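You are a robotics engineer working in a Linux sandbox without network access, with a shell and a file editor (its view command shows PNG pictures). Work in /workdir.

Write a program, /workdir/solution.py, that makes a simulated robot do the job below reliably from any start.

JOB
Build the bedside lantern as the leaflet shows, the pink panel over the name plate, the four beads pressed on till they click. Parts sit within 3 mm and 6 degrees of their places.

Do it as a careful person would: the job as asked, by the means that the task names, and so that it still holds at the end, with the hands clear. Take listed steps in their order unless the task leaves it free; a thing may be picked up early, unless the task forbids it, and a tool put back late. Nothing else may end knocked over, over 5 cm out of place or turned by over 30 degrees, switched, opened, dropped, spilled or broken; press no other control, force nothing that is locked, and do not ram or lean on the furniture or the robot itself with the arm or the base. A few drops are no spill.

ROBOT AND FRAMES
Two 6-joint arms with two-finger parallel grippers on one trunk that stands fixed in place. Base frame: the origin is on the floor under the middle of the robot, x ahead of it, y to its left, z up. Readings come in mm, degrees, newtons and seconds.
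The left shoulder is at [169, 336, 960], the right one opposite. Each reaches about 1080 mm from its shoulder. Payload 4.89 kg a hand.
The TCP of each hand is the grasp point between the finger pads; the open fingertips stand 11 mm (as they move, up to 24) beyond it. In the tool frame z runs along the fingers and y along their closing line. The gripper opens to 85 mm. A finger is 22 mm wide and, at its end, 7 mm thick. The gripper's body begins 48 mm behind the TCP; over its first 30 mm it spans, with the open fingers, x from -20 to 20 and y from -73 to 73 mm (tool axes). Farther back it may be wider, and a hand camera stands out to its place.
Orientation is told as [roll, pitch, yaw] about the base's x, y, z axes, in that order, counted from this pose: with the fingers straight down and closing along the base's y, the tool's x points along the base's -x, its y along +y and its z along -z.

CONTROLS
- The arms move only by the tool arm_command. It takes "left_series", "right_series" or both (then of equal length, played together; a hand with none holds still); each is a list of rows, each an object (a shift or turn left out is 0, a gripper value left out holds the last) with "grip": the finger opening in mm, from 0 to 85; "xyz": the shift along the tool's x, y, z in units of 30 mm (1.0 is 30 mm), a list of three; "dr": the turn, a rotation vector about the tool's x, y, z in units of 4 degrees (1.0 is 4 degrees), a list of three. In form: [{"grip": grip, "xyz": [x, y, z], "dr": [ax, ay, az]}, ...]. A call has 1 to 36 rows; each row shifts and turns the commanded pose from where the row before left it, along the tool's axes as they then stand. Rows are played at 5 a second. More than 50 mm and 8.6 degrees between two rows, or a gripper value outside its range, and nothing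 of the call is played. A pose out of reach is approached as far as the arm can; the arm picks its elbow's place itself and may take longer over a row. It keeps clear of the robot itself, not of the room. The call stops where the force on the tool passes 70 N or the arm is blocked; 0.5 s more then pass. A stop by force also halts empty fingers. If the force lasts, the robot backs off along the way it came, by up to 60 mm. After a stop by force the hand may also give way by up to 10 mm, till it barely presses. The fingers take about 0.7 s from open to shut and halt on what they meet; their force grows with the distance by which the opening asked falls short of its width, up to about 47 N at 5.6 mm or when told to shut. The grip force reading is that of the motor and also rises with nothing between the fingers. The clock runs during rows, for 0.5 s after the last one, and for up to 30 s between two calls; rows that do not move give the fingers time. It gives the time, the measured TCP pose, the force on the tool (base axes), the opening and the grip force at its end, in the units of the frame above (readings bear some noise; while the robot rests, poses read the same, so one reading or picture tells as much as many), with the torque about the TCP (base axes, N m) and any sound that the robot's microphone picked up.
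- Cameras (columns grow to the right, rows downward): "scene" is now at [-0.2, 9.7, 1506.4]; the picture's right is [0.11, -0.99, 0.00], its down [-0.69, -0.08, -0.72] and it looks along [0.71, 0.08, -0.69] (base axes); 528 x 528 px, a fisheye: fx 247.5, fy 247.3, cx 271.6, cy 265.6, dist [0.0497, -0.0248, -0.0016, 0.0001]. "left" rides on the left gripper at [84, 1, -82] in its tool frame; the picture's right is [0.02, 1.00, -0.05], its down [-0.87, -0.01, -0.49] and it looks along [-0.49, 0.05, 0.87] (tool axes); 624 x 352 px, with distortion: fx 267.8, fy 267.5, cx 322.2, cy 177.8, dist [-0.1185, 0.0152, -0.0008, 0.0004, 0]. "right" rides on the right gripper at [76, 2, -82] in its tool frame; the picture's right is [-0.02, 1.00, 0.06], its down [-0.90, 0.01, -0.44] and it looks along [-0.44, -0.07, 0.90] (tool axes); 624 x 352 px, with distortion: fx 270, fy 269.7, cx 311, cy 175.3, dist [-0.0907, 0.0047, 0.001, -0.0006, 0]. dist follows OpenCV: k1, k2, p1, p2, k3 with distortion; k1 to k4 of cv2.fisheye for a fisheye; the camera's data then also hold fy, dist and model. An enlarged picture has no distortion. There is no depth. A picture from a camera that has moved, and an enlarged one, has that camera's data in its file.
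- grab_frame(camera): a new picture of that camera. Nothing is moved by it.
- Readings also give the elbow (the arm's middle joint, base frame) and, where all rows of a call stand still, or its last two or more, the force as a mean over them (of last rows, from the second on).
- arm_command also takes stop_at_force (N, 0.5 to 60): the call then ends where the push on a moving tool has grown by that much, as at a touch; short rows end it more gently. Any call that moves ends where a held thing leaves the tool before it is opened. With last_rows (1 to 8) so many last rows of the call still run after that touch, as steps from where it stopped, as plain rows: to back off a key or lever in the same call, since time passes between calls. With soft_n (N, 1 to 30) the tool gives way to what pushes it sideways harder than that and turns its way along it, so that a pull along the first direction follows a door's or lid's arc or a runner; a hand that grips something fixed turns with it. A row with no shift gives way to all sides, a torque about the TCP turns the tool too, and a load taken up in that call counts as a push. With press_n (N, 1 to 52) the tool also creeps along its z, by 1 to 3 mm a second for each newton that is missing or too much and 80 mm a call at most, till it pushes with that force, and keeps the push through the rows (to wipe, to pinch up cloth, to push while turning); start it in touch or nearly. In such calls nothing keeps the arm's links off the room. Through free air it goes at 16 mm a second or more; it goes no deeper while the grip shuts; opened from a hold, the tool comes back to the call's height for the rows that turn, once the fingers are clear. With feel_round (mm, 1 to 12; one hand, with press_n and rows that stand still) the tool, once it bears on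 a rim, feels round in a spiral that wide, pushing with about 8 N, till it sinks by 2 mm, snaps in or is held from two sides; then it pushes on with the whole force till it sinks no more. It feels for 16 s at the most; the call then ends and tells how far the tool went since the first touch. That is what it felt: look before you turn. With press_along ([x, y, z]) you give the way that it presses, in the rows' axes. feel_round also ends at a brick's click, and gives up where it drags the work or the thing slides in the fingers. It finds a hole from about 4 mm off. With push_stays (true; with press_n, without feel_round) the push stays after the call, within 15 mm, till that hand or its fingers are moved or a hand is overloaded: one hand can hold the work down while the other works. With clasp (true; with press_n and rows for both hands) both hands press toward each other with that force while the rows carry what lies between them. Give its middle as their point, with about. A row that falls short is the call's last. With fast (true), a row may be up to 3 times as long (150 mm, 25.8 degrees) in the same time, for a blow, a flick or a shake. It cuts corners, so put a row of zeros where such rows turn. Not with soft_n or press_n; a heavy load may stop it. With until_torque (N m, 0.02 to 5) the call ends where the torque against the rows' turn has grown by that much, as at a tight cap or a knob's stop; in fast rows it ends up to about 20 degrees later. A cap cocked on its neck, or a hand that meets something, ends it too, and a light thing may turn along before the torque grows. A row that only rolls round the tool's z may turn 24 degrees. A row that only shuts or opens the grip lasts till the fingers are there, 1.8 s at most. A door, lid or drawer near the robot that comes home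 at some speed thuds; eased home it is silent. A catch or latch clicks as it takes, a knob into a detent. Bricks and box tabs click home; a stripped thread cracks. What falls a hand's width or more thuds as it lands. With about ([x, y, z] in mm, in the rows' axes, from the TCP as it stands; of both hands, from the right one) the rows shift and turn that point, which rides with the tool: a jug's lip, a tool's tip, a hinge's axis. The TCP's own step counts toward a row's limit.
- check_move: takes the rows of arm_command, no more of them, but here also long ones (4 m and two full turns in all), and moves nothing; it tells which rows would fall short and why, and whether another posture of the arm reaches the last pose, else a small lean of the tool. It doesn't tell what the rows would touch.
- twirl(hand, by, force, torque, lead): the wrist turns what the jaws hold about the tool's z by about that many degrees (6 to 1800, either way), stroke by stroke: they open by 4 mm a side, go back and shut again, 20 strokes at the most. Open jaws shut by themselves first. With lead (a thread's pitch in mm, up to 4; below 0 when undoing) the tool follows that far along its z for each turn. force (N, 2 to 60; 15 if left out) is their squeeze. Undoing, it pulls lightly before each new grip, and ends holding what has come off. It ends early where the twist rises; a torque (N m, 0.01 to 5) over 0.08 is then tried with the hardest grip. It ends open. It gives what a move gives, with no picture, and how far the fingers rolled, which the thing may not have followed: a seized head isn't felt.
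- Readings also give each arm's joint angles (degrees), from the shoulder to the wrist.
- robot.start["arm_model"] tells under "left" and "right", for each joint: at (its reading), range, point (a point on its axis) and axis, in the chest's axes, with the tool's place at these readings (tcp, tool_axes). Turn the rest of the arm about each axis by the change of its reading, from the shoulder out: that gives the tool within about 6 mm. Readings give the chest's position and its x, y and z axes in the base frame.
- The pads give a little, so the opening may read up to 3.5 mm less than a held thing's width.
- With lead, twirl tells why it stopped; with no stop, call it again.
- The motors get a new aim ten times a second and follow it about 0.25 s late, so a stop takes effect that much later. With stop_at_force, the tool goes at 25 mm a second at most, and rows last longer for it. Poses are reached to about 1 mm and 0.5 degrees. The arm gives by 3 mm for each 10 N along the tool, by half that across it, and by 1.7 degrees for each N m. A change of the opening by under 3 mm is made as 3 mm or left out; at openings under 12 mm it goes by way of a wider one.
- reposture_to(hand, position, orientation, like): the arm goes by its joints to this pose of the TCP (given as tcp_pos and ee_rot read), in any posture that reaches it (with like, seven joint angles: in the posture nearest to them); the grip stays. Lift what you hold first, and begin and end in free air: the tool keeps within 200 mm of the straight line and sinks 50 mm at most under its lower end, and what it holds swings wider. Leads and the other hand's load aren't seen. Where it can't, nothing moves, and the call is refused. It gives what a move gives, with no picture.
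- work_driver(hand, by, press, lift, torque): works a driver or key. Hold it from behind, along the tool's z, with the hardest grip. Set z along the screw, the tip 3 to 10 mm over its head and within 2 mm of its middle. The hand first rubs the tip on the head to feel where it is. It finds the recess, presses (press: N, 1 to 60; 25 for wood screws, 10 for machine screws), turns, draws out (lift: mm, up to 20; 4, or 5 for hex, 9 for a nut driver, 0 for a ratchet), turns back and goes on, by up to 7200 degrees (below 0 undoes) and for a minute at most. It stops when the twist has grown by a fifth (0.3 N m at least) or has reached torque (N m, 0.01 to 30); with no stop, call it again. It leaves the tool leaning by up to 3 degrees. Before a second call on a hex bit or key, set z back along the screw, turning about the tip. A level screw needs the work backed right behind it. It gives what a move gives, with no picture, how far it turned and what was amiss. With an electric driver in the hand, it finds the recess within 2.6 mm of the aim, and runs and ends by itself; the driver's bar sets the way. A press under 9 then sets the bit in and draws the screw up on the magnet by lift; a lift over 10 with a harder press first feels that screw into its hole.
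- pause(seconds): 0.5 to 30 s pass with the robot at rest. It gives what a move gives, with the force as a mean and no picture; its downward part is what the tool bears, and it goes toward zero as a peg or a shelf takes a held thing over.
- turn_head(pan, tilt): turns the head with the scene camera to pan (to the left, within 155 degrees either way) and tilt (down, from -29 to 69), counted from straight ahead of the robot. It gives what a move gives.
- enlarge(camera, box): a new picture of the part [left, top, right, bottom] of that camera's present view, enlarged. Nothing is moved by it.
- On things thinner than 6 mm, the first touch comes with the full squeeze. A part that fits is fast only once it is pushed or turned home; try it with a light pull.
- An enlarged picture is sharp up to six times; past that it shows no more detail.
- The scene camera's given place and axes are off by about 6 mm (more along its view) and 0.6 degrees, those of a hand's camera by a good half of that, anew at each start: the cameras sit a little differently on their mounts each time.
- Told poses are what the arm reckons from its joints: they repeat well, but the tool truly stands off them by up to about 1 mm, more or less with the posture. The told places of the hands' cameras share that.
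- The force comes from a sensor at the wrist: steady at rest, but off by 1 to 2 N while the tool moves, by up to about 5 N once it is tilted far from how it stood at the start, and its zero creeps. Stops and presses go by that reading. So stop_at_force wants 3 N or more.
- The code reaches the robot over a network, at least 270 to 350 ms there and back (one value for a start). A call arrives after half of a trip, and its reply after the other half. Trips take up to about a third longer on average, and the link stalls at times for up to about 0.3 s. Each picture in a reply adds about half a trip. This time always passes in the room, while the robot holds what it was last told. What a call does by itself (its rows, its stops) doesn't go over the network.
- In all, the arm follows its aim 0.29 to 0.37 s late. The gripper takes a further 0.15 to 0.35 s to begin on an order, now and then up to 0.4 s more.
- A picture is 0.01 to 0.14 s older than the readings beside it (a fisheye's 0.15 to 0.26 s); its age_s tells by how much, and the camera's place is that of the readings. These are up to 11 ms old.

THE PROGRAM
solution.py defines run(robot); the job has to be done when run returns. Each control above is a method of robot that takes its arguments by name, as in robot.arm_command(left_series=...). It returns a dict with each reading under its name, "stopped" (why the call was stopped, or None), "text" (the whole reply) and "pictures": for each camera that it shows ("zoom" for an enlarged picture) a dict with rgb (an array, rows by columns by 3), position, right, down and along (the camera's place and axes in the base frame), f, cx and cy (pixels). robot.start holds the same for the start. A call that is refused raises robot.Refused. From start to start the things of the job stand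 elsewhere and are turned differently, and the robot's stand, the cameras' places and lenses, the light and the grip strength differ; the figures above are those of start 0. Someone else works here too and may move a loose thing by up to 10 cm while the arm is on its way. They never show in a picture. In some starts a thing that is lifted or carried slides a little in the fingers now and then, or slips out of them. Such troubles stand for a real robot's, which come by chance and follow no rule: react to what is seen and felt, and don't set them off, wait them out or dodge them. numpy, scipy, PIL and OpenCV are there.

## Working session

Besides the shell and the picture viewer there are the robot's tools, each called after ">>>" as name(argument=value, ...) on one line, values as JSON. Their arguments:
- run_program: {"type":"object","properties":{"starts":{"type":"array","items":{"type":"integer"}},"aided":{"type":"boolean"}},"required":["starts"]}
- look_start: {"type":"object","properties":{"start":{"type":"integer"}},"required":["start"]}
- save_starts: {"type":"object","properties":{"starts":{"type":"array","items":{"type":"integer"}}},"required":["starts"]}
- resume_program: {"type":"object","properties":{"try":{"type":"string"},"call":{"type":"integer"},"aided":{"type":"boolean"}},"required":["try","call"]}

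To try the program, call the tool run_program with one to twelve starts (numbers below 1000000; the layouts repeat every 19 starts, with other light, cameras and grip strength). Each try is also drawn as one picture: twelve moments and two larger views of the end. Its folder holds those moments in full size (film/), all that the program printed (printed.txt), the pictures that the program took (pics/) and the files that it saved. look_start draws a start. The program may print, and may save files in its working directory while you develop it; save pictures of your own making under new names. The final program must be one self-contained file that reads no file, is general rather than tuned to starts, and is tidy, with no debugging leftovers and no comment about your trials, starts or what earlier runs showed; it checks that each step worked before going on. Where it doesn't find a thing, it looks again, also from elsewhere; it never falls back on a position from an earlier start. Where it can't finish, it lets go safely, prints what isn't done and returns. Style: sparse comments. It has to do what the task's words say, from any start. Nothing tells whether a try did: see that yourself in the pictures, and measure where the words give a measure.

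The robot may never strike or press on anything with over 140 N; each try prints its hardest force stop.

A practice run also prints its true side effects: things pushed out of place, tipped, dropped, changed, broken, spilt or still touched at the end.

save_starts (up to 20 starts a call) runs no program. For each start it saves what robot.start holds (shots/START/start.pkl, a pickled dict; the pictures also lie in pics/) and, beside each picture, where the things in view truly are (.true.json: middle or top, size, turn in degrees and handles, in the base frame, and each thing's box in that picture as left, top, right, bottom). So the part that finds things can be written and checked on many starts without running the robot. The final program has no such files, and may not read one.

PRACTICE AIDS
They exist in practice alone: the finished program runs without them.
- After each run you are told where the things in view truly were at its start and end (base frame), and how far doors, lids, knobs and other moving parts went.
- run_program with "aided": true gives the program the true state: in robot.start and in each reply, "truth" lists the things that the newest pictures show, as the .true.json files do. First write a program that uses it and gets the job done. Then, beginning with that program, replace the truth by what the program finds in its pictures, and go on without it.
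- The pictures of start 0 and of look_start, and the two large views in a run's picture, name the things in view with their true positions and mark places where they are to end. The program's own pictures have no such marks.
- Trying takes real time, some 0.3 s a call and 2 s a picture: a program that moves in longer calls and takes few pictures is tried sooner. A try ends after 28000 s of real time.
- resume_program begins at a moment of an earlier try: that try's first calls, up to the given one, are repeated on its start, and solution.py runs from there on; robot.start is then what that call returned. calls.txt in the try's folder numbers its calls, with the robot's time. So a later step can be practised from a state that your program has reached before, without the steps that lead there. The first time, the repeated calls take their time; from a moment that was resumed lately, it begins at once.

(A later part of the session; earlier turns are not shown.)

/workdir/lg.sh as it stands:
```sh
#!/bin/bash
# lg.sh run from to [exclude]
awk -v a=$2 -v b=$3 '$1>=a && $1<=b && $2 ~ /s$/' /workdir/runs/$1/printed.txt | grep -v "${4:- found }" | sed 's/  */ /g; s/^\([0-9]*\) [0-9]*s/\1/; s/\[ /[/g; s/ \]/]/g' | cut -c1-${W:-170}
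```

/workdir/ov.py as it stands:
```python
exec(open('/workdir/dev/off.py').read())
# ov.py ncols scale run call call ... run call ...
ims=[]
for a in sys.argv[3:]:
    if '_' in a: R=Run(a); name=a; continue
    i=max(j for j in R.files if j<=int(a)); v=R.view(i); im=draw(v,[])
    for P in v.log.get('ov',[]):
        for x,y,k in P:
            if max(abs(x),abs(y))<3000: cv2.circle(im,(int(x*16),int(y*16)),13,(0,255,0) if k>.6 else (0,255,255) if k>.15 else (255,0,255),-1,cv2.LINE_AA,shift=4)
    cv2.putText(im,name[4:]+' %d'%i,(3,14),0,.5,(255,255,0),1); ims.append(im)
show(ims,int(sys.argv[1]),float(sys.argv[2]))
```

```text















































































































































































































































































































































































































































































































































































































































































































































































































































































































































































































































































































































































































































































































































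65 SLIPPED candle [725.7 -44.5 846.5]; 91 LANTERN LOST; 98 FEEL ROUND candle 6.0; 113 SLIPPED post [ 599.2  -38.7 1065.6]; 156 SLIPPED post [ 544.3 -287.6 1066.1]; 192 SLIPPED post [ 625.1 -183.5 1064.7]; 232 SLIPPED post [ 749.    48.6 1023. ]; 273 SLIPPED roof [733.9  40.8 999.7]; 309 SLIPPED bead [632.7  59.8 960.1]; 354 SLIPPED bead [620.6 -77.5 985.5]; 391 SLIPPED bead [ 636.7 -406.2  987.8]; 429 SLIPPED bead [732.   10.2 985.3]; 450 SET DOWN bead [ 669.78 -340.    760.51] [-1.  0.  0.]; 477 FEEL ROUND bead 13.3; 478 RETRY bead 13.0; 492 END [] cpu 142

start 14: the program ran to its end; ended at 1110 s after 421 calls; force stops 0; side effects: none; picture: runs/020_start14/film.png
truly, at the start (base frame, mm): lantern base middle [657.0, 89.0, 762.0], turned 115.0 degrees; battery candle middle [584.0, 264.0, 780.0], turned 147.0 degrees; corner post middle [730.0, 394.0, 822.0], turned 93.0 degrees; corner post middle [732.0, 346.0, 822.0], turned 93.0 degrees; corner post middle [735.0, 298.0, 822.0], turned 93.0 degrees; corner post middle [738.0, 250.0, 822.0], turned 93.0 degrees; yellow lantern panel middle [723.0, -145.0, 804.0], turned -75.0 degrees; pink lantern panel middle [766.0, -134.0, 804.0], turned -75.0 degrees; blue lantern panel middle [791.0, -229.0, 804.0], turned -75.0 degrees; green lantern panel middle [748.0, -240.0, 804.0], turned -75.0 degrees; lantern roof middle [638.0, -235.0, 765.0], turned 17.0 degrees; roof bead middle [562.0, 375.0, 758.0], turned 103.0 degrees; roof bead middle [594.0, 409.0, 758.0], turned -13.0 degrees; roof bead middle [649.0, 370.0, 758.0], turned -152.0 degrees; roof bead middle [622.0, 280.0, 758.0], turned 137.0 degrees; lantern panel tray middle [686.0, -206.0, 757.0], turned -75.0 degrees
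truly, at the end (base frame, mm): lantern base middle [655.0, 89.0, 762.0], turned 115.0 degrees; battery candle middle [656.0, 87.0, 804.0], turned 126.0 degrees; corner post middle [596.0, 111.0, 825.0], turned -155.0 degrees; corner post middle [633.0, 30.0, 825.0], turned -65.0 degrees; corner post middle [713.0, 65.0, 826.0], turned -155.0 degrees; corner post middle [676.0, 148.0, 825.0], turned 25.0 degrees; yellow lantern panel middle [723.0, -145.0, 804.0], turned -75.0 degrees; pink lantern panel middle [766.0, -134.0, 804.0], turned -75.0 degrees; blue lantern panel middle [791.0, -229.0, 804.0], turned -75.0 degrees; green lantern panel middle [748.0, -240.0, 804.0], turned -75.0 degrees; lantern roof middle [679.0, 114.0, 835.0], turned 3.0 degrees; roof bead middle [561.0, 375.0, 758.0], turned 103.0 degrees; roof bead middle [594.0, 409.0, 758.0], turned -13.0 degrees; roof bead middle [649.0, 370.0, 758.0], turned -152.0 degrees; roof bead middle [622.0, 280.0, 758.0], turned 138.0 degrees

































































































































































































































































































































































































































































































































































































































































































































































































































































































































































































































































































































































































































































































































































































































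





















































































































































































































































































































































































































































































































































































































































68 SLIPPED candle [678.6  80.4 837.4]; 104 SLIPPED post [586.9 131.4 912.7]; 145 SLIPPED post [ 642.7    8.9 1033.8]; 194 SLIPPED post [ 734.1  122.6 1031. ]; 231 SLIPPED post [695.9 157.  916.5]; 263 SET DOWN post [669.58 -60.   754.78] [-1.  0.  0.]; 310 SLIPPED roof [693.8 105.6 948.6]; 366 SETBACK roof it can't be found; 420 SETBACK roof it can't be found; 420 GAVE UP roof: it can't be found; 421 END ['bead not fitted', 'bead not fitted', 'bead not fitted', 'bead not fitted'] cpu 135

start 16: the program ran to its end; ended at 1240 s after 474 calls; force stops 0; side effects: none; picture: runs/020_start16/film.png
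truly, at the start (base frame, mm): lantern base middle [601.0, -131.0, 753.0], turned -73.0 degrees; battery candle middle [558.0, -398.0, 773.0], turned 163.0 degrees; corner post middle [671.0, -265.0, 817.0], turned -87.0 degrees; corner post middle [672.0, -315.0, 817.0], turned 92.0 degrees; corner post middle [674.0, -366.0, 817.0], turned 92.0 degrees; corner post middle [676.0, -416.0, 817.0], turned -178.0 degrees; yellow lantern panel middle [687.0, 177.0, 797.0], turned -94.0 degrees; pink lantern panel middle [734.0, 174.0, 797.0], turned -94.0 degrees; blue lantern panel middle [695.0, 279.0, 797.0], turned -94.0 degrees; green lantern panel middle [741.0, 276.0, 797.0], turned -94.0 degrees; lantern roof middle [587.0, 214.0, 756.0], turned -94.0 degrees; roof bead middle [601.0, -343.0, 750.0], turned 83.0 degrees; roof bead middle [645.0, -386.0, 750.0], turned -100.0 degrees; roof bead middle [499.0, -445.0, 750.0], turned -37.0 degrees; roof bead middle [601.0, -286.0, 750.0], turned -118.0 degrees; lantern post tray middle [591.0, -344.0, 749.0], turned -88.0 degrees
truly, at the end (base frame, mm): lantern base middle [601.0, -132.0, 753.0], turned -73.0 degrees; battery candle middle [600.0, -132.0, 797.0], turned 99.0 degrees; corner post middle [570.0, -190.0, 820.0], turned -163.0 degrees; corner post middle [543.0, -100.0, 820.0], turned -74.0 degrees; corner post middle [632.0, -74.0, 820.0], turned 107.0 degrees; corner post middle [660.0, -163.0, 820.0], turned 107.0 degrees; yellow lantern panel middle [687.0, 177.0, 797.0], turned -94.0 degrees; pink lantern panel middle [734.0, 174.0, 797.0], turned -94.0 degrees; blue lantern panel middle [695.0, 279.0, 797.0], turned -94.0 degrees; green lantern panel middle [741.0, 276.0, 797.0], turned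 -94.0 degrees; lantern roof middle [602.0, -132.0, 891.0], turned -163.0 degrees; roof bead middle [660.0, -164.0, 891.0], turned 172.0 degrees; roof bead middle [645.0, -386.0, 750.0], turned -100.0 degrees; roof bead middle [499.0, -445.0, 750.0], turned -37.0 degrees; roof bead middle [688.0, -149.0, 745.0], turned -82.0 degrees; pink pyjama shorts middle [627.0, -621.0, 770.0], its own corners (two of the hem, then the upper outer ends) [[615.0, -666.0, 738.0], [745.0, -659.0, 738.0], [746.0, -555.0, 742.0], [598.0, -527.0, 739.0]], the middle of its top edge [702.0, -602.0, 738.0], 18% lying open






























































































































































































































































































































































































































































































































































































































































































































































































































































































































































































































































































































































































































































































































































































































































































































































































































































































































































































































































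




































































































66 SLIPPED candle [ 624.3 -123.9  832.2]; 104 SLIPPED post [ 677.  -356.8 1047.7]; 126 SET DOWN post [652.92  20.   747.02] [-1.  0.  0.]; 167 SLIPPED post [656.7 -64.6 913.1]; 189 SET DOWN post [652.92  20.   747.02] [-1.  0.  0.]; 232 SLIPPED post [ 537.4  -76.7 1002.9]; 291 SLIPPED post [ 633.1 -243.3  908.7]; 337 SLIPPED roof [589.2 171.6 970.9]; 373 SLIPPED bead [ 639.9 -234.1  956.8]; 393 SET DOWN bead [588.9   20.   747.12] [-1.  0.  0.]; 416 SLIPPED bead [595.3 -48.8 971.1]; 460 SLIPPED bead [640.5 -71.7 934.3]; 473 SETBACK bead it can't be taken as it lies; 473 SETBACK bead it can't b cpu 138

start 0: the program ran to its end; ended at 1047 s after 369 calls; force stops 0; side effects: ln post1 on the floor; picture: runs/020_start0/film.png
truly, at the start (base frame, mm): lantern base middle [899.0, 34.0, 756.0], turned -26.0 degrees; battery candle middle [934.0, -223.0, 777.0], turned 55.0 degrees; corner post middle [779.0, -306.0, 826.0], turned -94.0 degrees; corner post middle [783.0, -251.0, 826.0], turned -94.0 degrees; corner post middle [787.0, -196.0, 826.0], turned 173.0 degrees; corner post middle [791.0, -140.0, 826.0], turned -6.0 degrees; yellow lantern panel middle [758.0, 230.0, 804.0], turned 88.0 degrees; pink lantern panel middle [763.0, 342.0, 804.0], turned 88.0 degrees; blue lantern panel middle [707.0, 232.0, 804.0], turned 88.0 degrees; green lantern panel middle [711.0, 345.0, 804.0], turned 88.0 degrees; lantern roof middle [876.0, 297.0, 759.0], turned -87.0 degrees; roof bead middle [909.0, -313.0, 752.0], turned 50.0 degrees; roof bead middle [845.0, -289.0, 752.0], turned 39.0 degrees; roof bead middle [977.0, -276.0, 752.0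], turned -125.0 degrees; roof bead middle [815.0, -333.0, 752.0], turned -23.0 degrees; lantern post tray middle [875.0, -230.0, 751.0], turned 86.0 degrees
truly, at the end (base frame, mm): lantern base middle [761.0, 13.0, 756.0], turned -27.0 degrees; battery candle middle [761.0, 13.0, 803.0], turned -127.0 degrees; corner post middle [830.0, 35.0, 829.0], turned 153.0 degrees; corner post middle [515.0, 523.0, 7.0], turned -152.0 degrees; corner post middle [787.0, -195.0, 826.0], turned 173.0 degrees; corner post middle [791.0, -139.0, 826.0], turned -4.0 degrees; yellow lantern panel middle [758.0, 230.0, 804.0], turned 88.0 degrees; pink lantern panel middle [763.0, 342.0, 804.0], turned 88.0 degrees; blue lantern panel middle [707.0, 232.0, 804.0], turned 88.0 degrees; green lantern panel middle [711.0, 345.0, 804.0], turned 88.0 degrees; lantern roof middle [876.0, 297.0, 759.0], turned -87.0 degrees; roof bead middle [909.0, -313.0, 752.0], turned 50.0 degrees; roof bead middle [845.0, -288.0, 752.0], turned 38.0 degrees; roof bead middle [977.0, -275.0, 752.0], turned -125.0 degrees; roof bead middle [815.0, -332.0, 752.0], turned -23.0 degrees






































































































































































































































































































































































































































































































































































































































































































































































































































































































































































































































































































































































































































































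




























































































































































































































































































































































































































































































































































































































































































83 SLIPPED candle [827.9 -48.9 866.2]; 122 SLIPPED post [ 780.6 -243.3 1056.5]; 146 FEEL ROUND post 20.9; 147 RETRY post 19.1; 155 FEEL ROUND post 21.3; 156 RETRY post 19.3; 163 FEEL ROUND post 21.3; 164 RETRY post 19.1; 172 FEEL ROUND post 20.5; 173 RETRY post 18.6; 174 SET DOWN post [ 780.28 -276.31  764.93] [0. 0. 1.]; 179 SETBACK post it doesn't go into its place; 214 SLIPPED post [714.3  93.3 926.5]; 295 SETBACK post it can't be found; 368 SETBACK post it can't be found; 368 GAVE UP post: it can't be found; 369 END ['roof not fitted', 'bead not fitted', 'bead not fitted', 'bead not fitted cpu 120

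start 3: the program ran to its end; ended at 531 s after 207 calls; force stops 0; side effects: ln post2 was dropped, not set down; picture: runs/020_start3/film.png
truly, at the start (base frame, mm): lantern base middle [564.0, 142.0, 758.0], turned 120.0 degrees; battery candle middle [410.0, 440.0, 779.0], turned -14.0 degrees; corner post middle [613.0, 483.0, 827.0], turned 86.0 degrees; corner post middle [609.0, 428.0, 827.0], turned 86.0 degrees; corner post middle [606.0, 373.0, 827.0], turned 86.0 degrees; corner post middle [602.0, 318.0, 827.0], turned 86.0 degrees; yellow lantern panel middle [666.0, -29.0, 806.0], turned -78.0 degrees; pink lantern panel middle [690.0, -139.0, 806.0], turned -78.0 degrees; green lantern panel middle [740.0, -128.0, 806.0], turned -78.0 degrees; blue lantern panel middle [716.0, -18.0, 806.0], turned -78.0 degrees; lantern roof middle [571.0, -113.0, 761.0], turned -92.0 degrees; roof bead middle [518.0, 447.0, 754.0], turned 5.0 degrees; roof bead middle [467.0, 364.0, 754.0], turned 2.0 degrees; roof bead middle [423.0, 328.0, 754.0], turned 60.0 degrees; roof bead middle [567.0, 315.0, 754.0], turned 150.0 degrees; lantern panel tray middle [620.0, -96.0, 752.0], turned -78.0 degrees
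truly, at the end (base frame, mm): lantern base middle [564.0, 142.0, 758.0], turned 120.0 degrees; battery candle middle [564.0, 141.0, 804.0], turned 48.0 degrees; corner post middle [611.0, 483.0, 827.0], turned 87.0 degrees; corner post middle [607.0, 428.0, 827.0], turned 87.0 degrees; corner post middle [684.0, 468.0, 749.0], turned 170.0 degrees; corner post middle [601.0, 318.0, 827.0], turned 87.0 degrees; yellow lantern panel middle [666.0, -29.0, 806.0], turned -78.0 degrees; pink lantern panel middle [690.0, -139.0, 806.0], turned -78.0 degrees; green lantern panel middle [740.0, -128.0, 806.0], turned -78.0 degrees; blue lantern panel middle [716.0, -18.0, 806.0], turned -78.0 degrees; lantern roof middle [571.0, -113.0, 761.0], turned -92.0 degrees; roof bead middle [516.0, 447.0, 754.0], turned 6.0 degrees; roof bead middle [466.0, 363.0, 754.0], turned 3.0 degrees; roof bead middle [422.0, 327.0, 754.0], turned 61.0 degrees; roof bead middle [566.0, 315.0, 754.0], turned 150.0 degrees; lantern post tray middle [516.0, 406.0, 753.0], turned -93.0 degrees

































































































































































































































































































































































































































































































































































































































































































































































































































































































































































































































































































































































































































































































































































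


































































































































































































































































































































































































































































































































































































































































64 SLIPPED candle [546.2 210.8 849.6]; 102 SLIPPED post [ 586.9  341.4 1059.3]; 122 SETBACK post the fingers met something; 136 SETBACK post the fingers met something; 150 SETBACK post the fingers met something; 164 SETBACK post the fingers met something; 178 SETBACK post the fingers met something; 192 SETBACK post the fingers met something; 206 SETBACK post the fingers met something; 206 GAVE UP post: the fingers met something; 207 END ['roof not fitted', 'bead not fitted', 'bead not fitted', 'bead not fitted', 'bead not fitted'] cpu 62

start 5: the program ran to its end; ended at 442 s after 181 calls; force stops 0; side effects: none; picture: runs/020_start5/film.png
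truly, at the start (base frame, mm): lantern base middle [781.0, -67.0, 755.0], turned 100.0 degrees; battery candle middle [532.0, -334.0, 774.0], turned 153.0 degrees; corner post middle [714.0, -239.0, 816.0], turned 86.0 degrees; corner post middle [710.0, -287.0, 816.0], turned 86.0 degrees; corner post middle [707.0, -336.0, 816.0], turned -4.0 degrees; corner post middle [703.0, -384.0, 816.0], turned -3.0 degrees; yellow lantern panel middle [767.0, 142.0, 797.0], turned -96.0 degrees; pink lantern panel middle [778.0, 240.0, 797.0], turned -96.0 degrees; blue lantern panel middle [822.0, 236.0, 797.0], turned -96.0 degrees; green lantern panel middle [812.0, 137.0, 797.0], turned -96.0 degrees; lantern roof middle [686.0, 205.0, 758.0], turned 82.0 degrees; roof bead middle [661.0, -261.0, 751.0], turned -35.0 degrees; roof bead middle [674.0, -231.0, 751.0], turned -28.0 degrees; roof bead middle [569.0, -260.0, 751.0], turned 175.0 degrees; roof bead middle [651.0, -348.0, 751.0], turned 161.0 degrees; lantern panel tray middle [721.0, 196.0, 750.0], turned -96.0 degrees
truly, at the end (base frame, mm): lantern base middle [719.0, -39.0, 755.0], turned 100.0 degrees; battery candle middle [719.0, -39.0, 796.0], turned 168.0 degrees; corner post middle [713.0, -239.0, 816.0], turned 86.0 degrees; corner post middle [709.0, -287.0, 816.0], turned 86.0 degrees; corner post middle [686.0, -85.0, 774.0], turned 7.0 degrees; corner post middle [667.0, -3.0, 819.0], turned 10.0 degrees; yellow lantern panel middle [767.0, 142.0, 797.0], turned -96.0 degrees; pink lantern panel middle [778.0, 240.0, 797.0], turned -96.0 degrees; blue lantern panel middle [822.0, 236.0, 797.0], turned -96.0 degrees; green lantern panel middle [812.0, 137.0, 797.0], turned -96.0 degrees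; lantern roof middle [686.0, 205.0, 758.0], turned 82.0 degrees; roof bead middle [660.0, -261.0, 751.0], turned -36.0 degrees; roof bead middle [673.0, -231.0, 751.0], turned -28.0 degrees; roof bead middle [568.0, -260.0, 751.0], turned 175.0 degrees; roof bead middle [650.0, -348.0, 751.0], turned 161.0 degrees; pink pyjama shorts middle [635.0, -633.0, 772.0], its own corners (two of the hem, then the upper outer ends) [[618.0, -677.0, 740.0], [747.0, -686.0, 740.0], [761.0, -582.0, 745.0], [618.0, -536.0, 741.0]], the middle of its top edge [712.0, -623.0, 740.0], 18% lying open
















































































































































































































































































































































































































































































































































































































































































































































































































































































































































































































































































































































































































































































































































































































































































































































































































































































































































































































































































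
































































































































































































































































































































75 SLIPPED candle [738.8 -28.5 866.3]; 115 SLIPPED post [662.4  20.2 911.5]; 154 SLIPPED post [ 687.5 -114.2  987.3]; 179 SETBACK post it can't be taken as it lies; 179 SETBACK post it can't be taken as it lies; 179 GAVE UP post: it can't be taken as it lies; 181 END ['roof not fitted', 'bead not fitted', 'bead not fitted', 'bead not fitted', 'bead not fitted'] cpu 46

start 7: the program ran to its end; ended at 892 s after 343 calls; force stops 0; side effects: none; picture: runs/020_start7/film.png
truly, at the start (base frame, mm): lantern base middle [600.0, -84.0, 753.0], turned 13.0 degrees; battery candle middle [626.0, -374.0, 774.0], turned -14.0 degrees; corner post middle [496.0, -431.0, 824.0], turned -97.0 degrees; corner post middle [502.0, -375.0, 824.0], turned -97.0 degrees; corner post middle [509.0, -319.0, 824.0], turned -97.0 degrees; corner post middle [515.0, -263.0, 824.0], turned -97.0 degrees; yellow lantern panel middle [543.0, 183.0, 802.0], turned 80.0 degrees; pink lantern panel middle [563.0, 295.0, 802.0], turned 80.0 degrees; blue lantern panel middle [492.0, 192.0, 802.0], turned 80.0 degrees; green lantern panel middle [512.0, 305.0, 802.0], turned 80.0 degrees; lantern roof middle [668.0, 219.0, 756.0], turned 163.0 degrees; roof bead middle [643.0, -287.0, 749.0], turned 130.0 degrees; roof bead middle [554.0, -311.0, 749.0], turned 100.0 degrees; roof bead middle [709.0, -269.0, 749.0], turned -60.0 degrees; roof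 bead middle [680.0, -385.0, 749.0], turned 157.0 degrees; lantern panel tray middle [613.0, 228.0, 747.0], turned 80.0 degrees
truly, at the end (base frame, mm): lantern base middle [600.0, -84.0, 753.0], turned 13.0 degrees; battery candle middle [599.0, -84.0, 800.0], turned -112.0 degrees; corner post middle [639.0, -22.0, 827.0], turned -167.0 degrees; corner post middle [500.0, -63.0, 744.0], turned -99.0 degrees; corner post middle [509.0, -319.0, 824.0], turned -97.0 degrees; corner post middle [515.0, -263.0, 824.0], turned -97.0 degrees; yellow lantern panel middle [543.0, 183.0, 802.0], turned 80.0 degrees; pink lantern panel middle [563.0, 295.0, 802.0], turned 80.0 degrees; blue lantern panel middle [492.0, 192.0, 802.0], turned 80.0 degrees; green lantern panel middle [512.0, 305.0, 802.0], turned 80.0 degrees; lantern roof middle [668.0, 219.0, 756.0], turned 163.0 degrees; roof bead middle [643.0, -287.0, 749.0], turned 130.0 degrees; roof bead middle [554.0, -310.0, 749.0], turned 100.0 degrees; roof bead middle [709.0, -269.0, 749.0], turned -60.0 degrees; roof bead middle [680.0, -385.0, 749.0], turned 157.0 degrees; pink pyjama shorts middle [572.0, -618.0, 768.0], its own corners (two of the hem, then the upper outer ends) [[558.0, -662.0, 736.0], [687.0, -665.0, 736.0], [696.0, -561.0, 740.0], [550.0, -522.0, 737.0]], the middle of its top edge [649.0, -604.0, 736.0], 18% lying open











































































































































































































































































































































































































































































































































































































































































































































































































































































































































































































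























































































































































































































































































































































































































































































































































































































































































































































































































































































































































65 SLIPPED candle [627.1 -78.2 836.6]; 124 SETBACK candle it can't be found; 184 SLIPPED post [ 666.6  -16.2 1014.1]; 236 SLIPPED post [ 525.5  -61.3 1054.5]; 256 SETBACK post the fingers met something; 270 SETBACK post the fingers met something; 286 SETBACK post the fingers met something; 300 SETBACK post the fingers met something; 314 SETBACK post the fingers met something; 328 SETBACK post the fingers met something; 342 SETBACK post the fingers met something; 342 GAVE UP post: the fingers met something; 343 END ['roof not fitted', 'bead not fitted', 'bead not fitted', 'bead not fitted', 'be cpu 112

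start 8: the program ran to its end; ended at 1107 s after 415 calls; force stops 0; side effects: none; picture: runs/020_start8/film.png
truly, at the start (base frame, mm): lantern base middle [744.0, -17.0, 749.0], turned 72.0 degrees; battery candle middle [611.0, 300.0, 767.0], turned -153.0 degrees; corner post middle [708.0, 306.0, 810.0], turned 74.0 degrees; corner post middle [695.0, 259.0, 810.0], turned 75.0 degrees; corner post middle [682.0, 212.0, 810.0], turned 75.0 degrees; corner post middle [669.0, 164.0, 810.0], turned 75.0 degrees; yellow lantern panel middle [749.0, -199.0, 791.0], turned -90.0 degrees; pink lantern panel middle [704.0, -299.0, 791.0], turned -90.0 degrees; blue lantern panel middle [704.0, -199.0, 791.0], turned -90.0 degrees; green lantern panel middle [749.0, -299.0, 791.0], turned -90.0 degrees; lantern roof middle [618.0, -247.0, 751.0], turned -91.0 degrees; roof bead middle [622.0, 159.0, 745.0], turned -180.0 degrees; roof bead middle [641.0, 213.0, 745.0], turned -5.0 degrees; roof bead middle [661.0, 248.0, 745.0], turned 65.0 degrees; roof bead middle [534.0, 323.0, 745.0], turned -66.0 degrees; lantern post tray middle [611.0, 256.0, 744.0], turned -105.0 degrees
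truly, at the end (base frame, mm): lantern base middle [744.0, -17.0, 749.0], turned 72.0 degrees; battery candle middle [744.0, -18.0, 790.0], turned -171.0 degrees; corner post middle [685.0, -46.0, 813.0], turned -108.0 degrees; corner post middle [713.0, 40.0, 813.0], turned 72.0 degrees; corner post middle [773.0, -74.0, 813.0], turned 162.0 degrees; corner post middle [800.0, 12.0, 813.0], turned 163.0 degrees; yellow lantern panel middle [749.0, -199.0, 791.0], turned -90.0 degrees; pink lantern panel middle [704.0, -299.0, 791.0], turned -90.0 degrees; blue lantern panel middle [704.0, -199.0, 791.0], turned -90.0 degrees; green lantern panel middle [749.0, -299.0, 791.0], turned -90.0 degrees; lantern roof middle [735.0, 23.0, 831.0], turned -108.0 degrees; roof bead middle [622.0, 159.0, 745.0], turned -180.0 degrees; roof bead middle [642.0, 213.0, 745.0], turned -5.0 degrees; roof bead middle [662.0, 248.0, 745.0], turned 65.0 degrees; roof bead middle [535.0, 323.0, 745.0], turned -66.0 degrees
































































































































































































































































































































































































































































































































































































































































































































































































































































































































































































































































































































































































































































































































































































































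






















































































































































































































































































































































































































































































































































































































































66 SLIPPED candle [631.3 260.2 940.4]; 101 SLIPPED post [ 701.4  218.8 1021.3]; 137 SLIPPED post [679.2 -69.5 903.4]; 176 SLIPPED post [ 744.1  -62.3 1021.4]; 230 SET DOWN post [650.82 -20.   741.5 ] [-1.  0.  0.]; 271 SLIPPED post [783.6  56.9 903.8]; 307 SLIPPED roof [783.7 -29.6 937.3]; 361 SETBACK roof it can't be found; 414 SETBACK roof it can't be found; 414 GAVE UP roof: it can't be found; 415 END ['bead not fitted', 'bead not fitted', 'bead not fitted', 'bead not fitted'] cpu 140
```

```bash
cd /workdir && cat dev/off.py dev/falls.py; python3 ov.py 3 0.7 020_start23 91 297 020_start25 155 020_start12 264 020_start5 177 020_start16 471 020_start14 314 020_start8 311 020_start3 119 020_start7 253 020_start20 70 020_start7 69
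```

```text
import sys,glob,pickle,json,time
for _f in sorted(glob.glob('/workdir/src/[a-y]_*.py')): exec(compile(open(_f).read(),_f,'exec'))
np.set_printoptions(precision=2,suppress=True,linewidth=170)
class Cam:
    def __init__(s): s.correction=np.eye(4); s.gains=np.ones(3); s.hue_shift=0
def balance0(v):
    p=v.picture['rgb'][::4,::4].reshape(-1,3).astype(float); g=np.ones(3)
    for t in(.35,.2,.15):
        q=p/g; m=(np.ptp(q,axis=1)<t*q.max(1))&(q.max(1)>70)&(p.max(1)<245); g=np.median(p[m]/p[m].mean(1,keepdims=True),0)
    v.camera.gains=g/[1.025,1.02,.955]; v.refresh()
    h=v.hsv.reshape(-1,3); m=(h[:,0]<34)&(h[:,1]>.3)&(h[:,1]<.6)&(h[:,2]>.15); v.camera.hue_shift=np.median(h[m,0])-20; v.refresh()
def pics(d):
    L=pickle.load(open(d+'/log.pkl','rb')); fs=sorted(glob.glob(d+'/pics/*_zoom.png'),key=lambda f:int(f.split('/')[-1].split('_')[0])); out=[]; last=None
    cams={c:Cam() for c in('left','right','scene')}
    for l in L:
        if 'clock' in l['out']: last=l['out']
        if l['call']=='enlarge':
            f=fs[len(out)]; p=dict(l['out']['pictures']['zoom']); p['rgb']=cv2.imread(f)[...,::-1]
            c=l['args']['camera']; v=View(p,cams[c]); v.tag=l['tag']; v.file=f; v.name=c; v.read=last; v.truth=l['out'].get('truth'); out.append(v)
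            if c!='scene':
                v.H=pose(*last[c+'_tcp_pos'],*last[c+'_ee_rot']); v.op=last[c+'_opening']; v.blockers=[(hand_model(v.op)[:6],v.H)]
    done=set()
    for v in out:
        if v.name not in done and v.tag in('sbase','cal','base0','posts','bead'): balance0(v); done.add(v.name)
    for v in out: v.refresh()
    return out
def truth(d):
    L=pickle.load(open(d+'/log.pkl','rb')); T=[]
    for l in L:
        for t in l['out'].get('truth',[]):
            if not any(u['name']==t['name'] and norm(np.subtract(u['centre'],t['centre']))<5 for u in T): T.append(t)
    return T
def tp(t): return pose(t['centre'][0],t['centre'][1],t['foot_top_z'][0],yaw=t['yaw'])
def draw(v,ots,sc=1):
    im=cv2.resize(np.ascontiguousarray(v.rgb[...,::-1]*1.25).clip(0,255).astype(np.uint8),None,fx=sc,fy=sc,interpolation=cv2.INTER_CUBIC)
    for o,T in ots:
        if not len(o.points): continue
        ok=(abs(o.misses(T)+o.swell)<np.maximum(1.2,.5/o.grain))*o.trust if hasattr(o,'edges') else np.ones(len(o.points))
        for u,k in zip(v.project(apply(T,o.points)),ok):
            if abs(u).max()<3000: cv2.circle(im,tuple((((u+.5)*sc-.5)*16).astype(int).tolist()),14,(0,255,0) if k>.6 else (0,255,255) if k>.15 else (255,0,255),-1,cv2.LINE_AA,shift=4)
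    return im
def show(ims,n=3,sc=1):
    ims=[cv2.resize(i,None,fx=sc,fy=sc,interpolation=cv2.INTER_AREA) for i in ims]
    h=max(i.shape[0] for i in ims); w=max(i.shape[1] for i in ims)
    ims=[np.pad(i,((0,h-i.shape[0]),(0,w-i.shape[1]),(0,0))) for i in ims]
    while len(ims)%n: ims.append(ims[0]*0)
    cv2.imwrite('/workdir/m.jpg',np.vstack([np.hstack(ims[i:i+n]) for i in range(0,len(ims),n)]),[1,90])
def calib(V,h,B,s,tags=('cal',)):
    M=model_of('base',s); vs=[v for v in V if v.name==h and v.tag in tags]
    pl=lambda v:(lambda x:v.told@inv(pose(*x[:6]))@inv(v.told)@B@pose(*x[6:9],yaw=x[9])@scaling(1+x[10]))
    x,O=fit([(v,M,pl(v),[]) for v in vs],[3,3,4,.4,.4,.4,5,5,.3,3,.03],10)
    sup=[o.support(pl(v)(x)) for o,v in zip(O,vs)]
    vs[0].camera.correction=pose(*x[:6])
    for v in V:
        if v.name==h: v.refresh()
    return B@pose(*x[6:9],yaw=x[9]),s*(1+x[10]),x,sup
import os
if os.path.exists('/workdir/m.jpg'): os.remove('/workdir/m.jpg')
def trace(*a): print(*a)
def scene_cal(V,b):
    u=[v for v in V if v.tag=='sbase'][0]; M=model_of('base',b['size'][0]/132)
    for k in range(2):
        x,O=fit([(u,M,lambda x:u.pose@inv(pose(*x))@u.inverse@tp(b),[])],[4,4,6,.5,.5,.5],25 if k==0 else 5)
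        u.camera.correction=u.camera.correction@pose(*x); u.refresh()
    for v in V: v.refresh()
def kind_of(t):
    n=t['name']
    return n.split()[0] if n.endswith('panel') else n.split()[-1]
def err(th,T):
    c=[t for t in T if kind_of(t)==th.kind.split()[-1]]
    if not c: return None
    m=th.middle if th.kind in KINDS else th.pose[:3,3]
    t=min(c,key=lambda t:norm(t['centre']-m)); return m-t['centre'],wrap(yaw_of(th.pose)-t['yaw'],KINDS[th.kind].symmetry if th.kind in KINDS else 360)
def lab(v):
    C=dict(wood=(30,70,130),brass=(0,170,255),red=(0,0,255),pink=(255,100,255),yellow=(0,255,255),green=(0,200,0),blue=(255,80,0))
    im=np.zeros(v.rgb.shape)
    for k,c in C.items(): m=v.mask(k)[...,None]; im=im*(1-m)+m*c
    return im.astype(np.uint8)
import re
class Run:
    def __init__(s,d):
        s.d='/workdir/runs/'+d; s.L=pickle.load(open(s.d+'/log.pkl','rb')); s.txt=open(s.d+'/printed.txt').read()
        fs=sorted(glob.glob(s.d+'/pics/*_zoom.png'),key=lambda f:int(f.split('/')[-1].split('_')[0]))
        s.files=dict(zip([i for i,l in enumerate(s.L) if l['call']=='enlarge'],fs)); s.cams={}
    def at(s,pat): return [int(m.split()[0]) for m in s.txt.split('\n') if re.search(pat,m) and re.match(r'\d+ \d+s',m)]
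    def pic(s,i):
        p=dict(s.L[i]['out']['pictures']['zoom']); p['rgb']=cv2.imread(s.files[i])[...,::-1]; return p
    def view(s,i):
        l=s.L[i]; n=l['args']['camera']; c=Cam()
        if 'cam' in l: c.correction,c.gains,c.hue_shift=l['cam']
        else:
            if n not in s.cams:
                m=re.findall(r'adjust %s \[(.*?)\] \[(.*?)\]'%n,s.txt)[-1]; c.correction=pose(*map(float,m[0].split()),*map(float,m[1].split()))
                balance0(View(s.pic([j for j in s.files if s.L[j]['args']['camera']==n][n=='scene']),c)); s.cams[n]=c
            c=s.cams[n]
        v=View(s.pic(i),c); v.name=n; v.truth=[t for t in l['out'].get('truth',[]) if 'size' in t]; v.log=l
        if n!='scene':
            r=[x['out'] for x in s.L[:i] if 'clock' in x['out']][-1]; v.H=pose(*r[n+'_tcp_pos'],*r[n+'_ee_rot']); v.op=r[n+'_opening']; v.blockers=[(hand_model(v.op)[:6],v.H)]
        return v
    @property
    def size(s): return float(re.findall(r'adjust .*\] (\d\.\d{4}) ',s.txt)[-1])
    def world(s,i):
        w=s.L[i]['world']
        def T(d):
            if not d: return None
            t=Thing(d['kind'],d['size'],d['pose'].copy(),d['slot']); t.sure=d['sure']; t.fallen=d['fallen']; return t
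        W=World(T(w['base'])); W.held=T(w['held']); W.in_hand=w['in_hand']
        for n in('fitted','loose','fixtures'): setattr(W,n,[T(d) for d in w[n]])
        return W
exec(open('/workdir/dev/off.py').read())
# falls.py prefix scale ncols : first close view after every drop
ims=[]
for d in sorted(glob.glob('runs/'+sys.argv[1]+'*')):
    R=Run(d[5:]); F=R.at('s +fallen ')
    for i in R.at('s SLIPPED'):
        f=[j for j in F if j>i][:2]
        if not f: continue
        j=[k for k in R.files if k<=f[-1]][-2]; v=R.view(j); im=draw(v,[])
        cv2.putText(im,d[14:]+' %d'%j,(3,24),0,.9,(255,255,0),2); ims.append(im)
show(ims,int(sys.argv[3]),float(sys.argv[2]))
```

View /workdir/m.jpg

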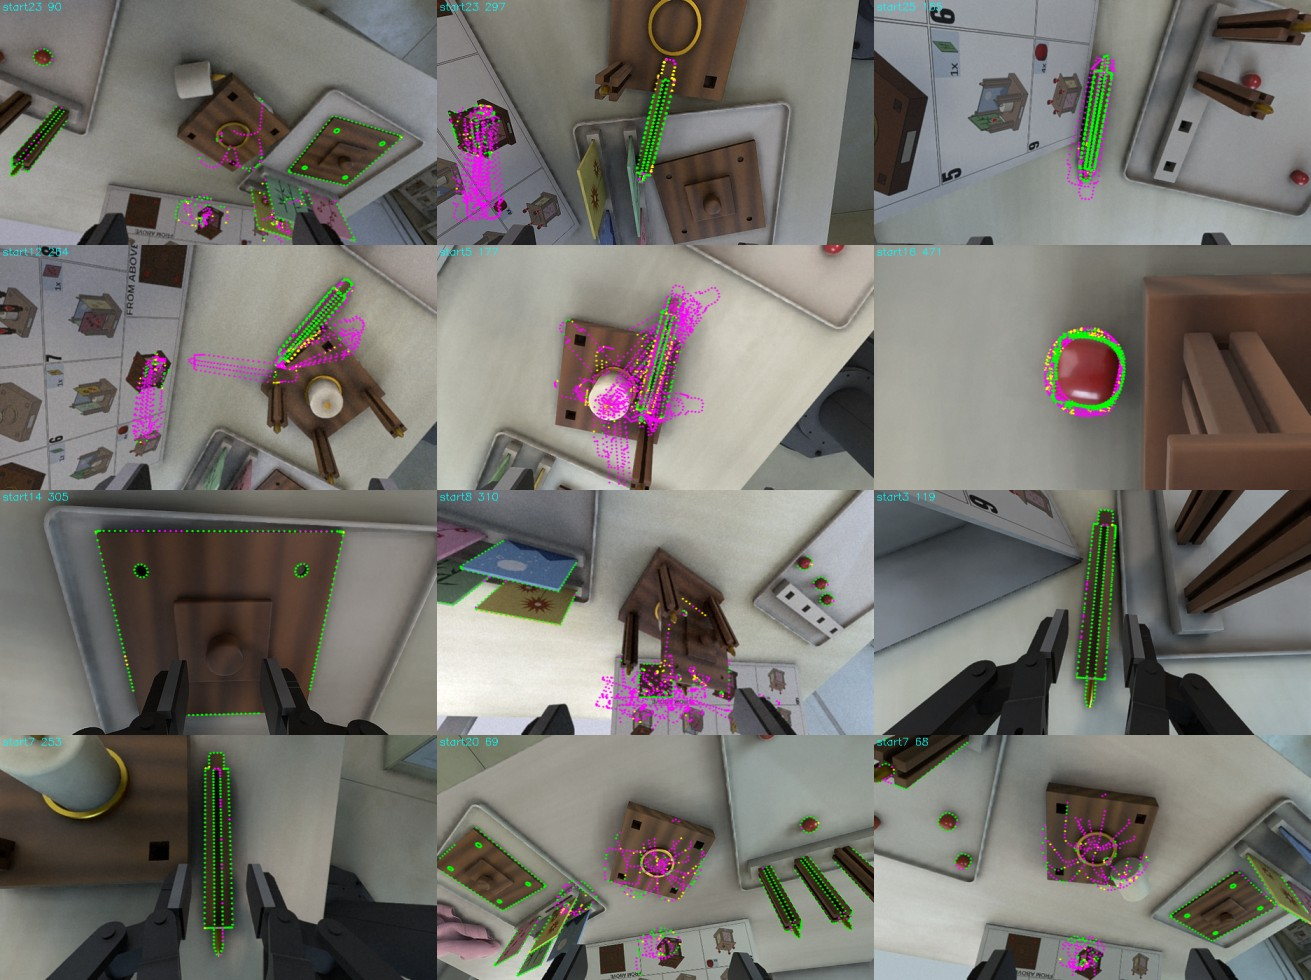

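```bash
cd /workdir && W=140 ./lg.sh 020_start0 134 157 "found\|says"; W=170 ./lg.sh 020_start20 400 420 "found\|says"; W=170 ./lg.sh 020_start20 538 565 "found\|says"; python3 ov.py 3 0.7 020_start0 142 143 020_start20 404 418 541 545
```

```text
135 seen [780.49 -276.36 764.93] [0.07 0.11 -0.] 0.87 | err [0.65 -0.26 0.04] tilt 0
142 held [5.55 0.28 -1.11] [0.01 -2.89 -0.] 0.63/0.63 | err [0.15 -1.4 1.32] tilt 0
142 lantern 0.95 [0.46 0.89 -0.04 0. 0. 0.01] ba0.8/0.94 ca0.8/1.00
145 aimed [-0.13 0.14 23.33] | err [1.08 0.01 -0.35] tilt 0
146 FEEL ROUND post 20.9
147 inserted short 19.1 [0.4 -2.2 6.9]
147 RETRY post 19.1
151 held [-0.56 -0.08 2.3] [0.08 0.29 -0.] 0.72/0.72 | err [-0.05 -1.14 2.03] tilt 3
151 lantern 0.96 [-0.03 -0.1 -0.02 0. 0. -0.2] ba0.8/0.97 ca0.8/0.98
154 aimed [-0.31 0.12 23.43] | err [1.01 -0.06 -0.33] tilt 0
155 FEEL ROUND post 21.3
156 inserted short 19.3 [0.3 -2.5 7.5]
156 RETRY post 19.3
404 held [0.01 0.21 -0.13] [0.01 -0.11 -0.] 0.90/0.90 | err [0.41 0.55 0.87] tilt 0
404 lantern 0.31 [0.14 -0.29 0.01 0. 0. -0.18] po0.2/0.35
404 LANTERN LOST
406 lantern 0.79 [-0.18 -0.33 0.05 0. 0. -0.22] po0.1/0.00 po0.3/0.08 po0.3/0.31 po0.3/0.51 ro0.9/0.99
408 held [0.11 -0.24 0.03] [-0.01 -0.23 0.] 0.90/0.90 | err [0.4 0.7 0.8] tilt 0
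408 lantern 0.53 [-0. -0.63 0.05 0. 0. -0.1] po0.2/0.39
410 aimed [-0.08 -0.3 15.81] | err [1.04 1.3 0.59] tilt 0
412 inserted short 2.4 [-0.5 -0.3 1.4]
416 pressed 25 1 short 1.0 [-0.1 -0.3 2.8]
418 lantern 0.79 [0.51 0.49 0.19 0. 0. 0.35] ba0.2/1.00 po0.1/0.24 po0.4/0.61 ro0.4/0.68 be1.0/1.00
418 placed [0.26 -0.08 0.] tilt 0.0 | err [-0.1 1.12 -0.07] tilt 0
418 REVIEW post
420 lantern 0.78 [0.13 0.1 0.08 0. 0. -0.07] ba0.2/1.00 po0.1/0.53 po0.2/0.57 po0.3/0.61 ro0.8/0.76 be1.0/1.00
541 held [0.07 -0.14 -0.51] [-0. -0.27 0.] 1.09/1.09 | err [0.3 0.62 -0.14] tilt 3
541 lantern 0.27 [0.31 -0.11 0. 0. 0. -0.12] po0.1/0.00
541 LANTERN LOST
543 lantern 0.92 [0.03 -0.47 0.04 0. 0. -0.12] po0.3/0.07 ro0.8/0.99 be1.0/1.00 be1.0/1.00 be1.0/0.94
545 held [0.01 0.11 0.32] [0.01 -0.03 -0.] 1.07/1.07 | err [0.08 1.02 -0.29] tilt 3
545 lantern 0.25 [0.21 -0.2 0. 0. 0. -0.06] po0.1/0.00
545 LANTERN LOST
547 lantern 0.92 [-0.05 -0.06 0.04 0. 0. -0.05] po0.3/0.13 ro0.9/0.99 be1.0/1.00 be1.0/1.00 be1.0/0.94
549 held [0.01 0.03 -0.09] [0. -0.09 -0.] 1.07/1.07 | err [0.38 1.2 -0.81] tilt 3
549 lantern 0.24 [0.07 0.09 -0. 0. 0. -0.08] po0.1/0.00
549 LANTERN LOST
551 lantern 0.93 [0.03 -0.04 0.07 0. 0. 0.02] po0.3/0.14 ro0.9/0.99 be1.0/1.00 be1.0/1.00 be1.0/1.00
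553 held [0.03 -0.13 -0.14] [-0.01 -0.1 0.] 1.07/1.07 | err [0.23 1.63 -0.55] tilt 3
553 lantern 0.59 [0.09 0.01 0. 0. 0. -0.03] 
556 aimed [0.27 0.07 16.6] | err [0.45 0.87 0.61] tilt 0
558 inserted short 0.1 [-0.9 -0.4 -0.7]
561 lantern 0.99 [0.13 -0.43 0.11 0. 0. -0.07] ro0.4/1.00 be1.0/1.00 be1.0/1.00
561 placed [0.08 -0.18 0.] tilt 0.0 | err [0.52 0.8 -0.14] tilt 0
561 REVIEW post
563 lantern 0.83 [-0.28 0.45 -0.07 0. 0. 0.13] ba0.3/0.93 po0.3/0.62 po0.3/0.79 ro0.7/0.83 be1.0/0.89 be0.8/0.88 be1.0/0.92
564 END []
```

View /workdir/m.jpg

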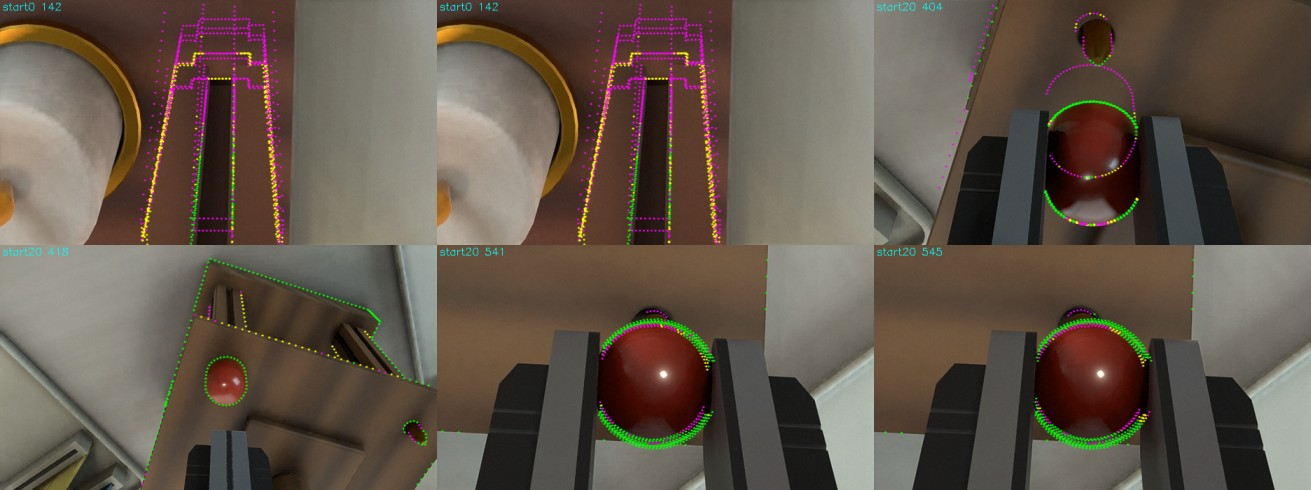

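```bash
cd /workdir && for f in runs/020_*/printed.txt; do echo -n "$(echo $f | cut -c15-17): "; awk '/s SLIPPED/{s=1;next} /s fetch/&&s{printf "%s%s ", substr($4,1,1), $7} /s SETBACK.*met/{printf "X "} /s SET DOWN/{printf "L "} /  placed/{s=0}' $f; echo; done; cat dev/t20.py; head -30 dev/t18.py dev/t19.py | cut -c1-200
```

```text
0/p: c34 p52 L p95 
12/: c21 p111 p13 p145 
13/: c113 p99 p3 p136 p136 r20 b159 b23 b26 b125 L b156 
14/: c16 p93 p14 p15 p125 L p98 
16/: c126 p115 L p94 p114 L p93 p88 p117 r6 b116 L b108 b111 
20/: p13 p9 p33 p12 p98 r8 b20 b27 b25 b137 
23/: p12 p15 p17 
25/: c15 p104 
3/p: c-2 p348 X p346 X p346 X p351 X p347 X p347 X p350 X 
5/p: c24 p126 
7/p: c104 p354 p352 X p354 X p353 X p354 X p352 X p351 X p352 X 
8/p: c8 p14 p17 p134 L p97 p20 
exec(open('/workdir/dev/off.py').read())
def trace(*a,**k): pass
class FR:
    def __init__(s,R): 
        s.start=dict(R.L[0]['out']); s.start['pictures']={c:dict(p,rgb=np.zeros((352,624,3))) for c,p in s.start['pictures'].items()}
def say(p):
    if p is None: return None
    if isinstance(p,Tipping): return 'tip %.0f %s k%d stop %.0f'%(p.cost,p.arm.name[0],p.key,tilt_of(p.stop))
    h=p.thing.pose@p.spin@p.grasp
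    return 'pinch %.0f %s skew %.0f tilt %.0f'%(p.cost,p.arm.name[0],np.degrees(np.arccos(abs(p.grasp[1,1]))),tilt_of(h))
for d in sorted(sum((glob.glob('runs/'+a+'*') for a in sys.argv[1:]),[])):
    R=Run(d[5:]); F=R.at('s +fallen ')
    for i in R.at('s SLIPPED'):
        f=[j for j in F if j>i][:2]
        if not f: continue
        later=[k for k in R.files if k>f[-1]]
        m=re.search(r'\n%d \d+s +fallen (\w+) .*?array\(\[(.*?)\]\), array\(\[(.*?)\]\)'%f[-1],R.txt)
        if not m or m[1] not in PANELS: continue
        js=[k for k in R.files if k<=f[-1]][-3:]
        b=Builder(FR(R)); b.world=W=R.world(js[-1]); W.held=None; b.measured=b.arms
        W.loose=[t for t in W.loose if t.kind!=m[1] and not t.fallen]
        t=W.discover_fallen([R.view(j) for j in js],m[1])
        if not t: print(d,i,'none'); continue
        t0=time.process_time(); p=b.plan_pick_up(t); t1=time.process_time()
        print(d[5:],i,m[1],(t.middle-W.base.pose[:3,3]).round(),'slope %.0f'%np.degrees(np.arccos(abs(t.pose[2,1]))),say(p),'%.1fs'%(t1-t0),end=' ')
        if not p or p.cost>200:
            o=[(b.plan_pick_up(t,s),s) for s in b.free_shifts(t)]; n=len(o); o=[x for x in o if x[0]]
            q=min(o,key=lambda x:x[0].cost+norm(x[1])/4,default=None)
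            print('| %d shifts'%n,q and (q[1][:2].round(),say(q[0])),'clear %.1f'%clearance([t.body],W.cloud(t)),'%.0fs'%(time.process_time()-t1),end='')
        print(flush=True)
==> dev/t18.py <==
exec(open('/workdir/dev/off.py').read())
def trace(*a,**k): pass
kinds=sys.argv[1].split(',') if len(sys.argv)>1 else PARTS
class A: pass
E={}
for d in sorted(glob.glob('runs/01[1-9]*')):
    R=Run(d[5:])
    H=R.at(r's +held ')
    for f in R.at(r's +seen '):
        h=[i for i in H if f<i<f+12][:1]
        if not h: continue
        i=h[0]; W=R.world(i); th=W.held
        if th.kind not in kinds: continue
        vs=[R.view(i-1),R.view(i)] if th.kind=='post' else [R.view(i)]; v=vs[0]
        c=[t for t in v.truth if kind_of(t)==th.kind]
        if not c: continue
        t=min(c,key=lambda t:norm(t['centre']-th.middle)); d0=v.H[:3,:3].T@(t['centre']-th.middle)
        b=Builder.__new__(Builder); b.world=W; b.in_hand=W.in_hand; a=A(); a.pose=v.H
        b.sight_held(a,vs)
        d1=v.H[:3,:3].T@(t['centre']-th.middle)
        E.setdefault('panel' if th.kind in PANELS else th.kind,[]).append(np.r_[d0,d1])
        if norm(d0)>3 or norm(d1)>3: print(d[5:],i,th.kind,'before',d0.round(1),'tilt',t['tilt'],'after',d1.round(1))
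for k,e in E.items(): e=np.array(e); print(k,len(e),'median',np.median(e,0),'mad',np.median(abs(e-np.median(e,0)),0)*1.48)

==> dev/t19.py <==
exec(open('/workdir/dev/off.py').read())
def trace(*a,**k): pass
kinds=sys.argv[1].split(',') if len(sys.argv)>1 else PARTS
E={};ims=[]
for d in sorted(glob.glob('runs/01[1-9]*')):
    R=Run(d[5:]); S=R.at(r's +seen ')
    for line in R.txt.split('\n'):
        m=re.match(r'(\d+) \d+s fetch (\w+) \w+ cost \S+ \[(.*?)\]',line)
        if not m or m[2] not in kinds: continue
        f=int(m[1]); s=[i for i in S if f<i<f+9][:1]
        if not s: continue
        a,b=[j for j in R.files if f<j<=s[0]][-2:]
        W=R.world(a); P=np.array(m[3].split(),float); th=min([t for t in W.loose if t.kind==m[2]],key=lambda t:norm(t.pose[:3,3]-P))
        va,vb=R.view(a),R.view(b)
        c=[t for t in vb.truth if kind_of(t)==th.kind]; t=min(c,key=lambda t:norm(t['centre']-th.middle))
        e=lambda:vb.H[:3,:3].T@(th.middle-t['centre'])
        e0=e(); W.track(va,8); e1=e(); th.refit([va,vb],W.things,4,1.5); e2=e(); _,sup=th.refit([vb],W.things,1,0,.5); e3=e()
        E.setdefault('panel' if th.kind in PANELS else th.kind,[]).append(np.r_[e0,e1,e2,e3])
        if max(map(norm,(e0,e1,e2,e3)))>3: print(d[5:],a,b,th.kind,e0.round(1),e1.round(1),e2.round(1),e3.round(1),'%.2f'%sup)
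for k,e in E.items(): e=np.array(e); print(k,len(e),'median',np.median(e,0),'\n  mad',np.median(abs(e-np.median(e,0)),0)*1.48)
```

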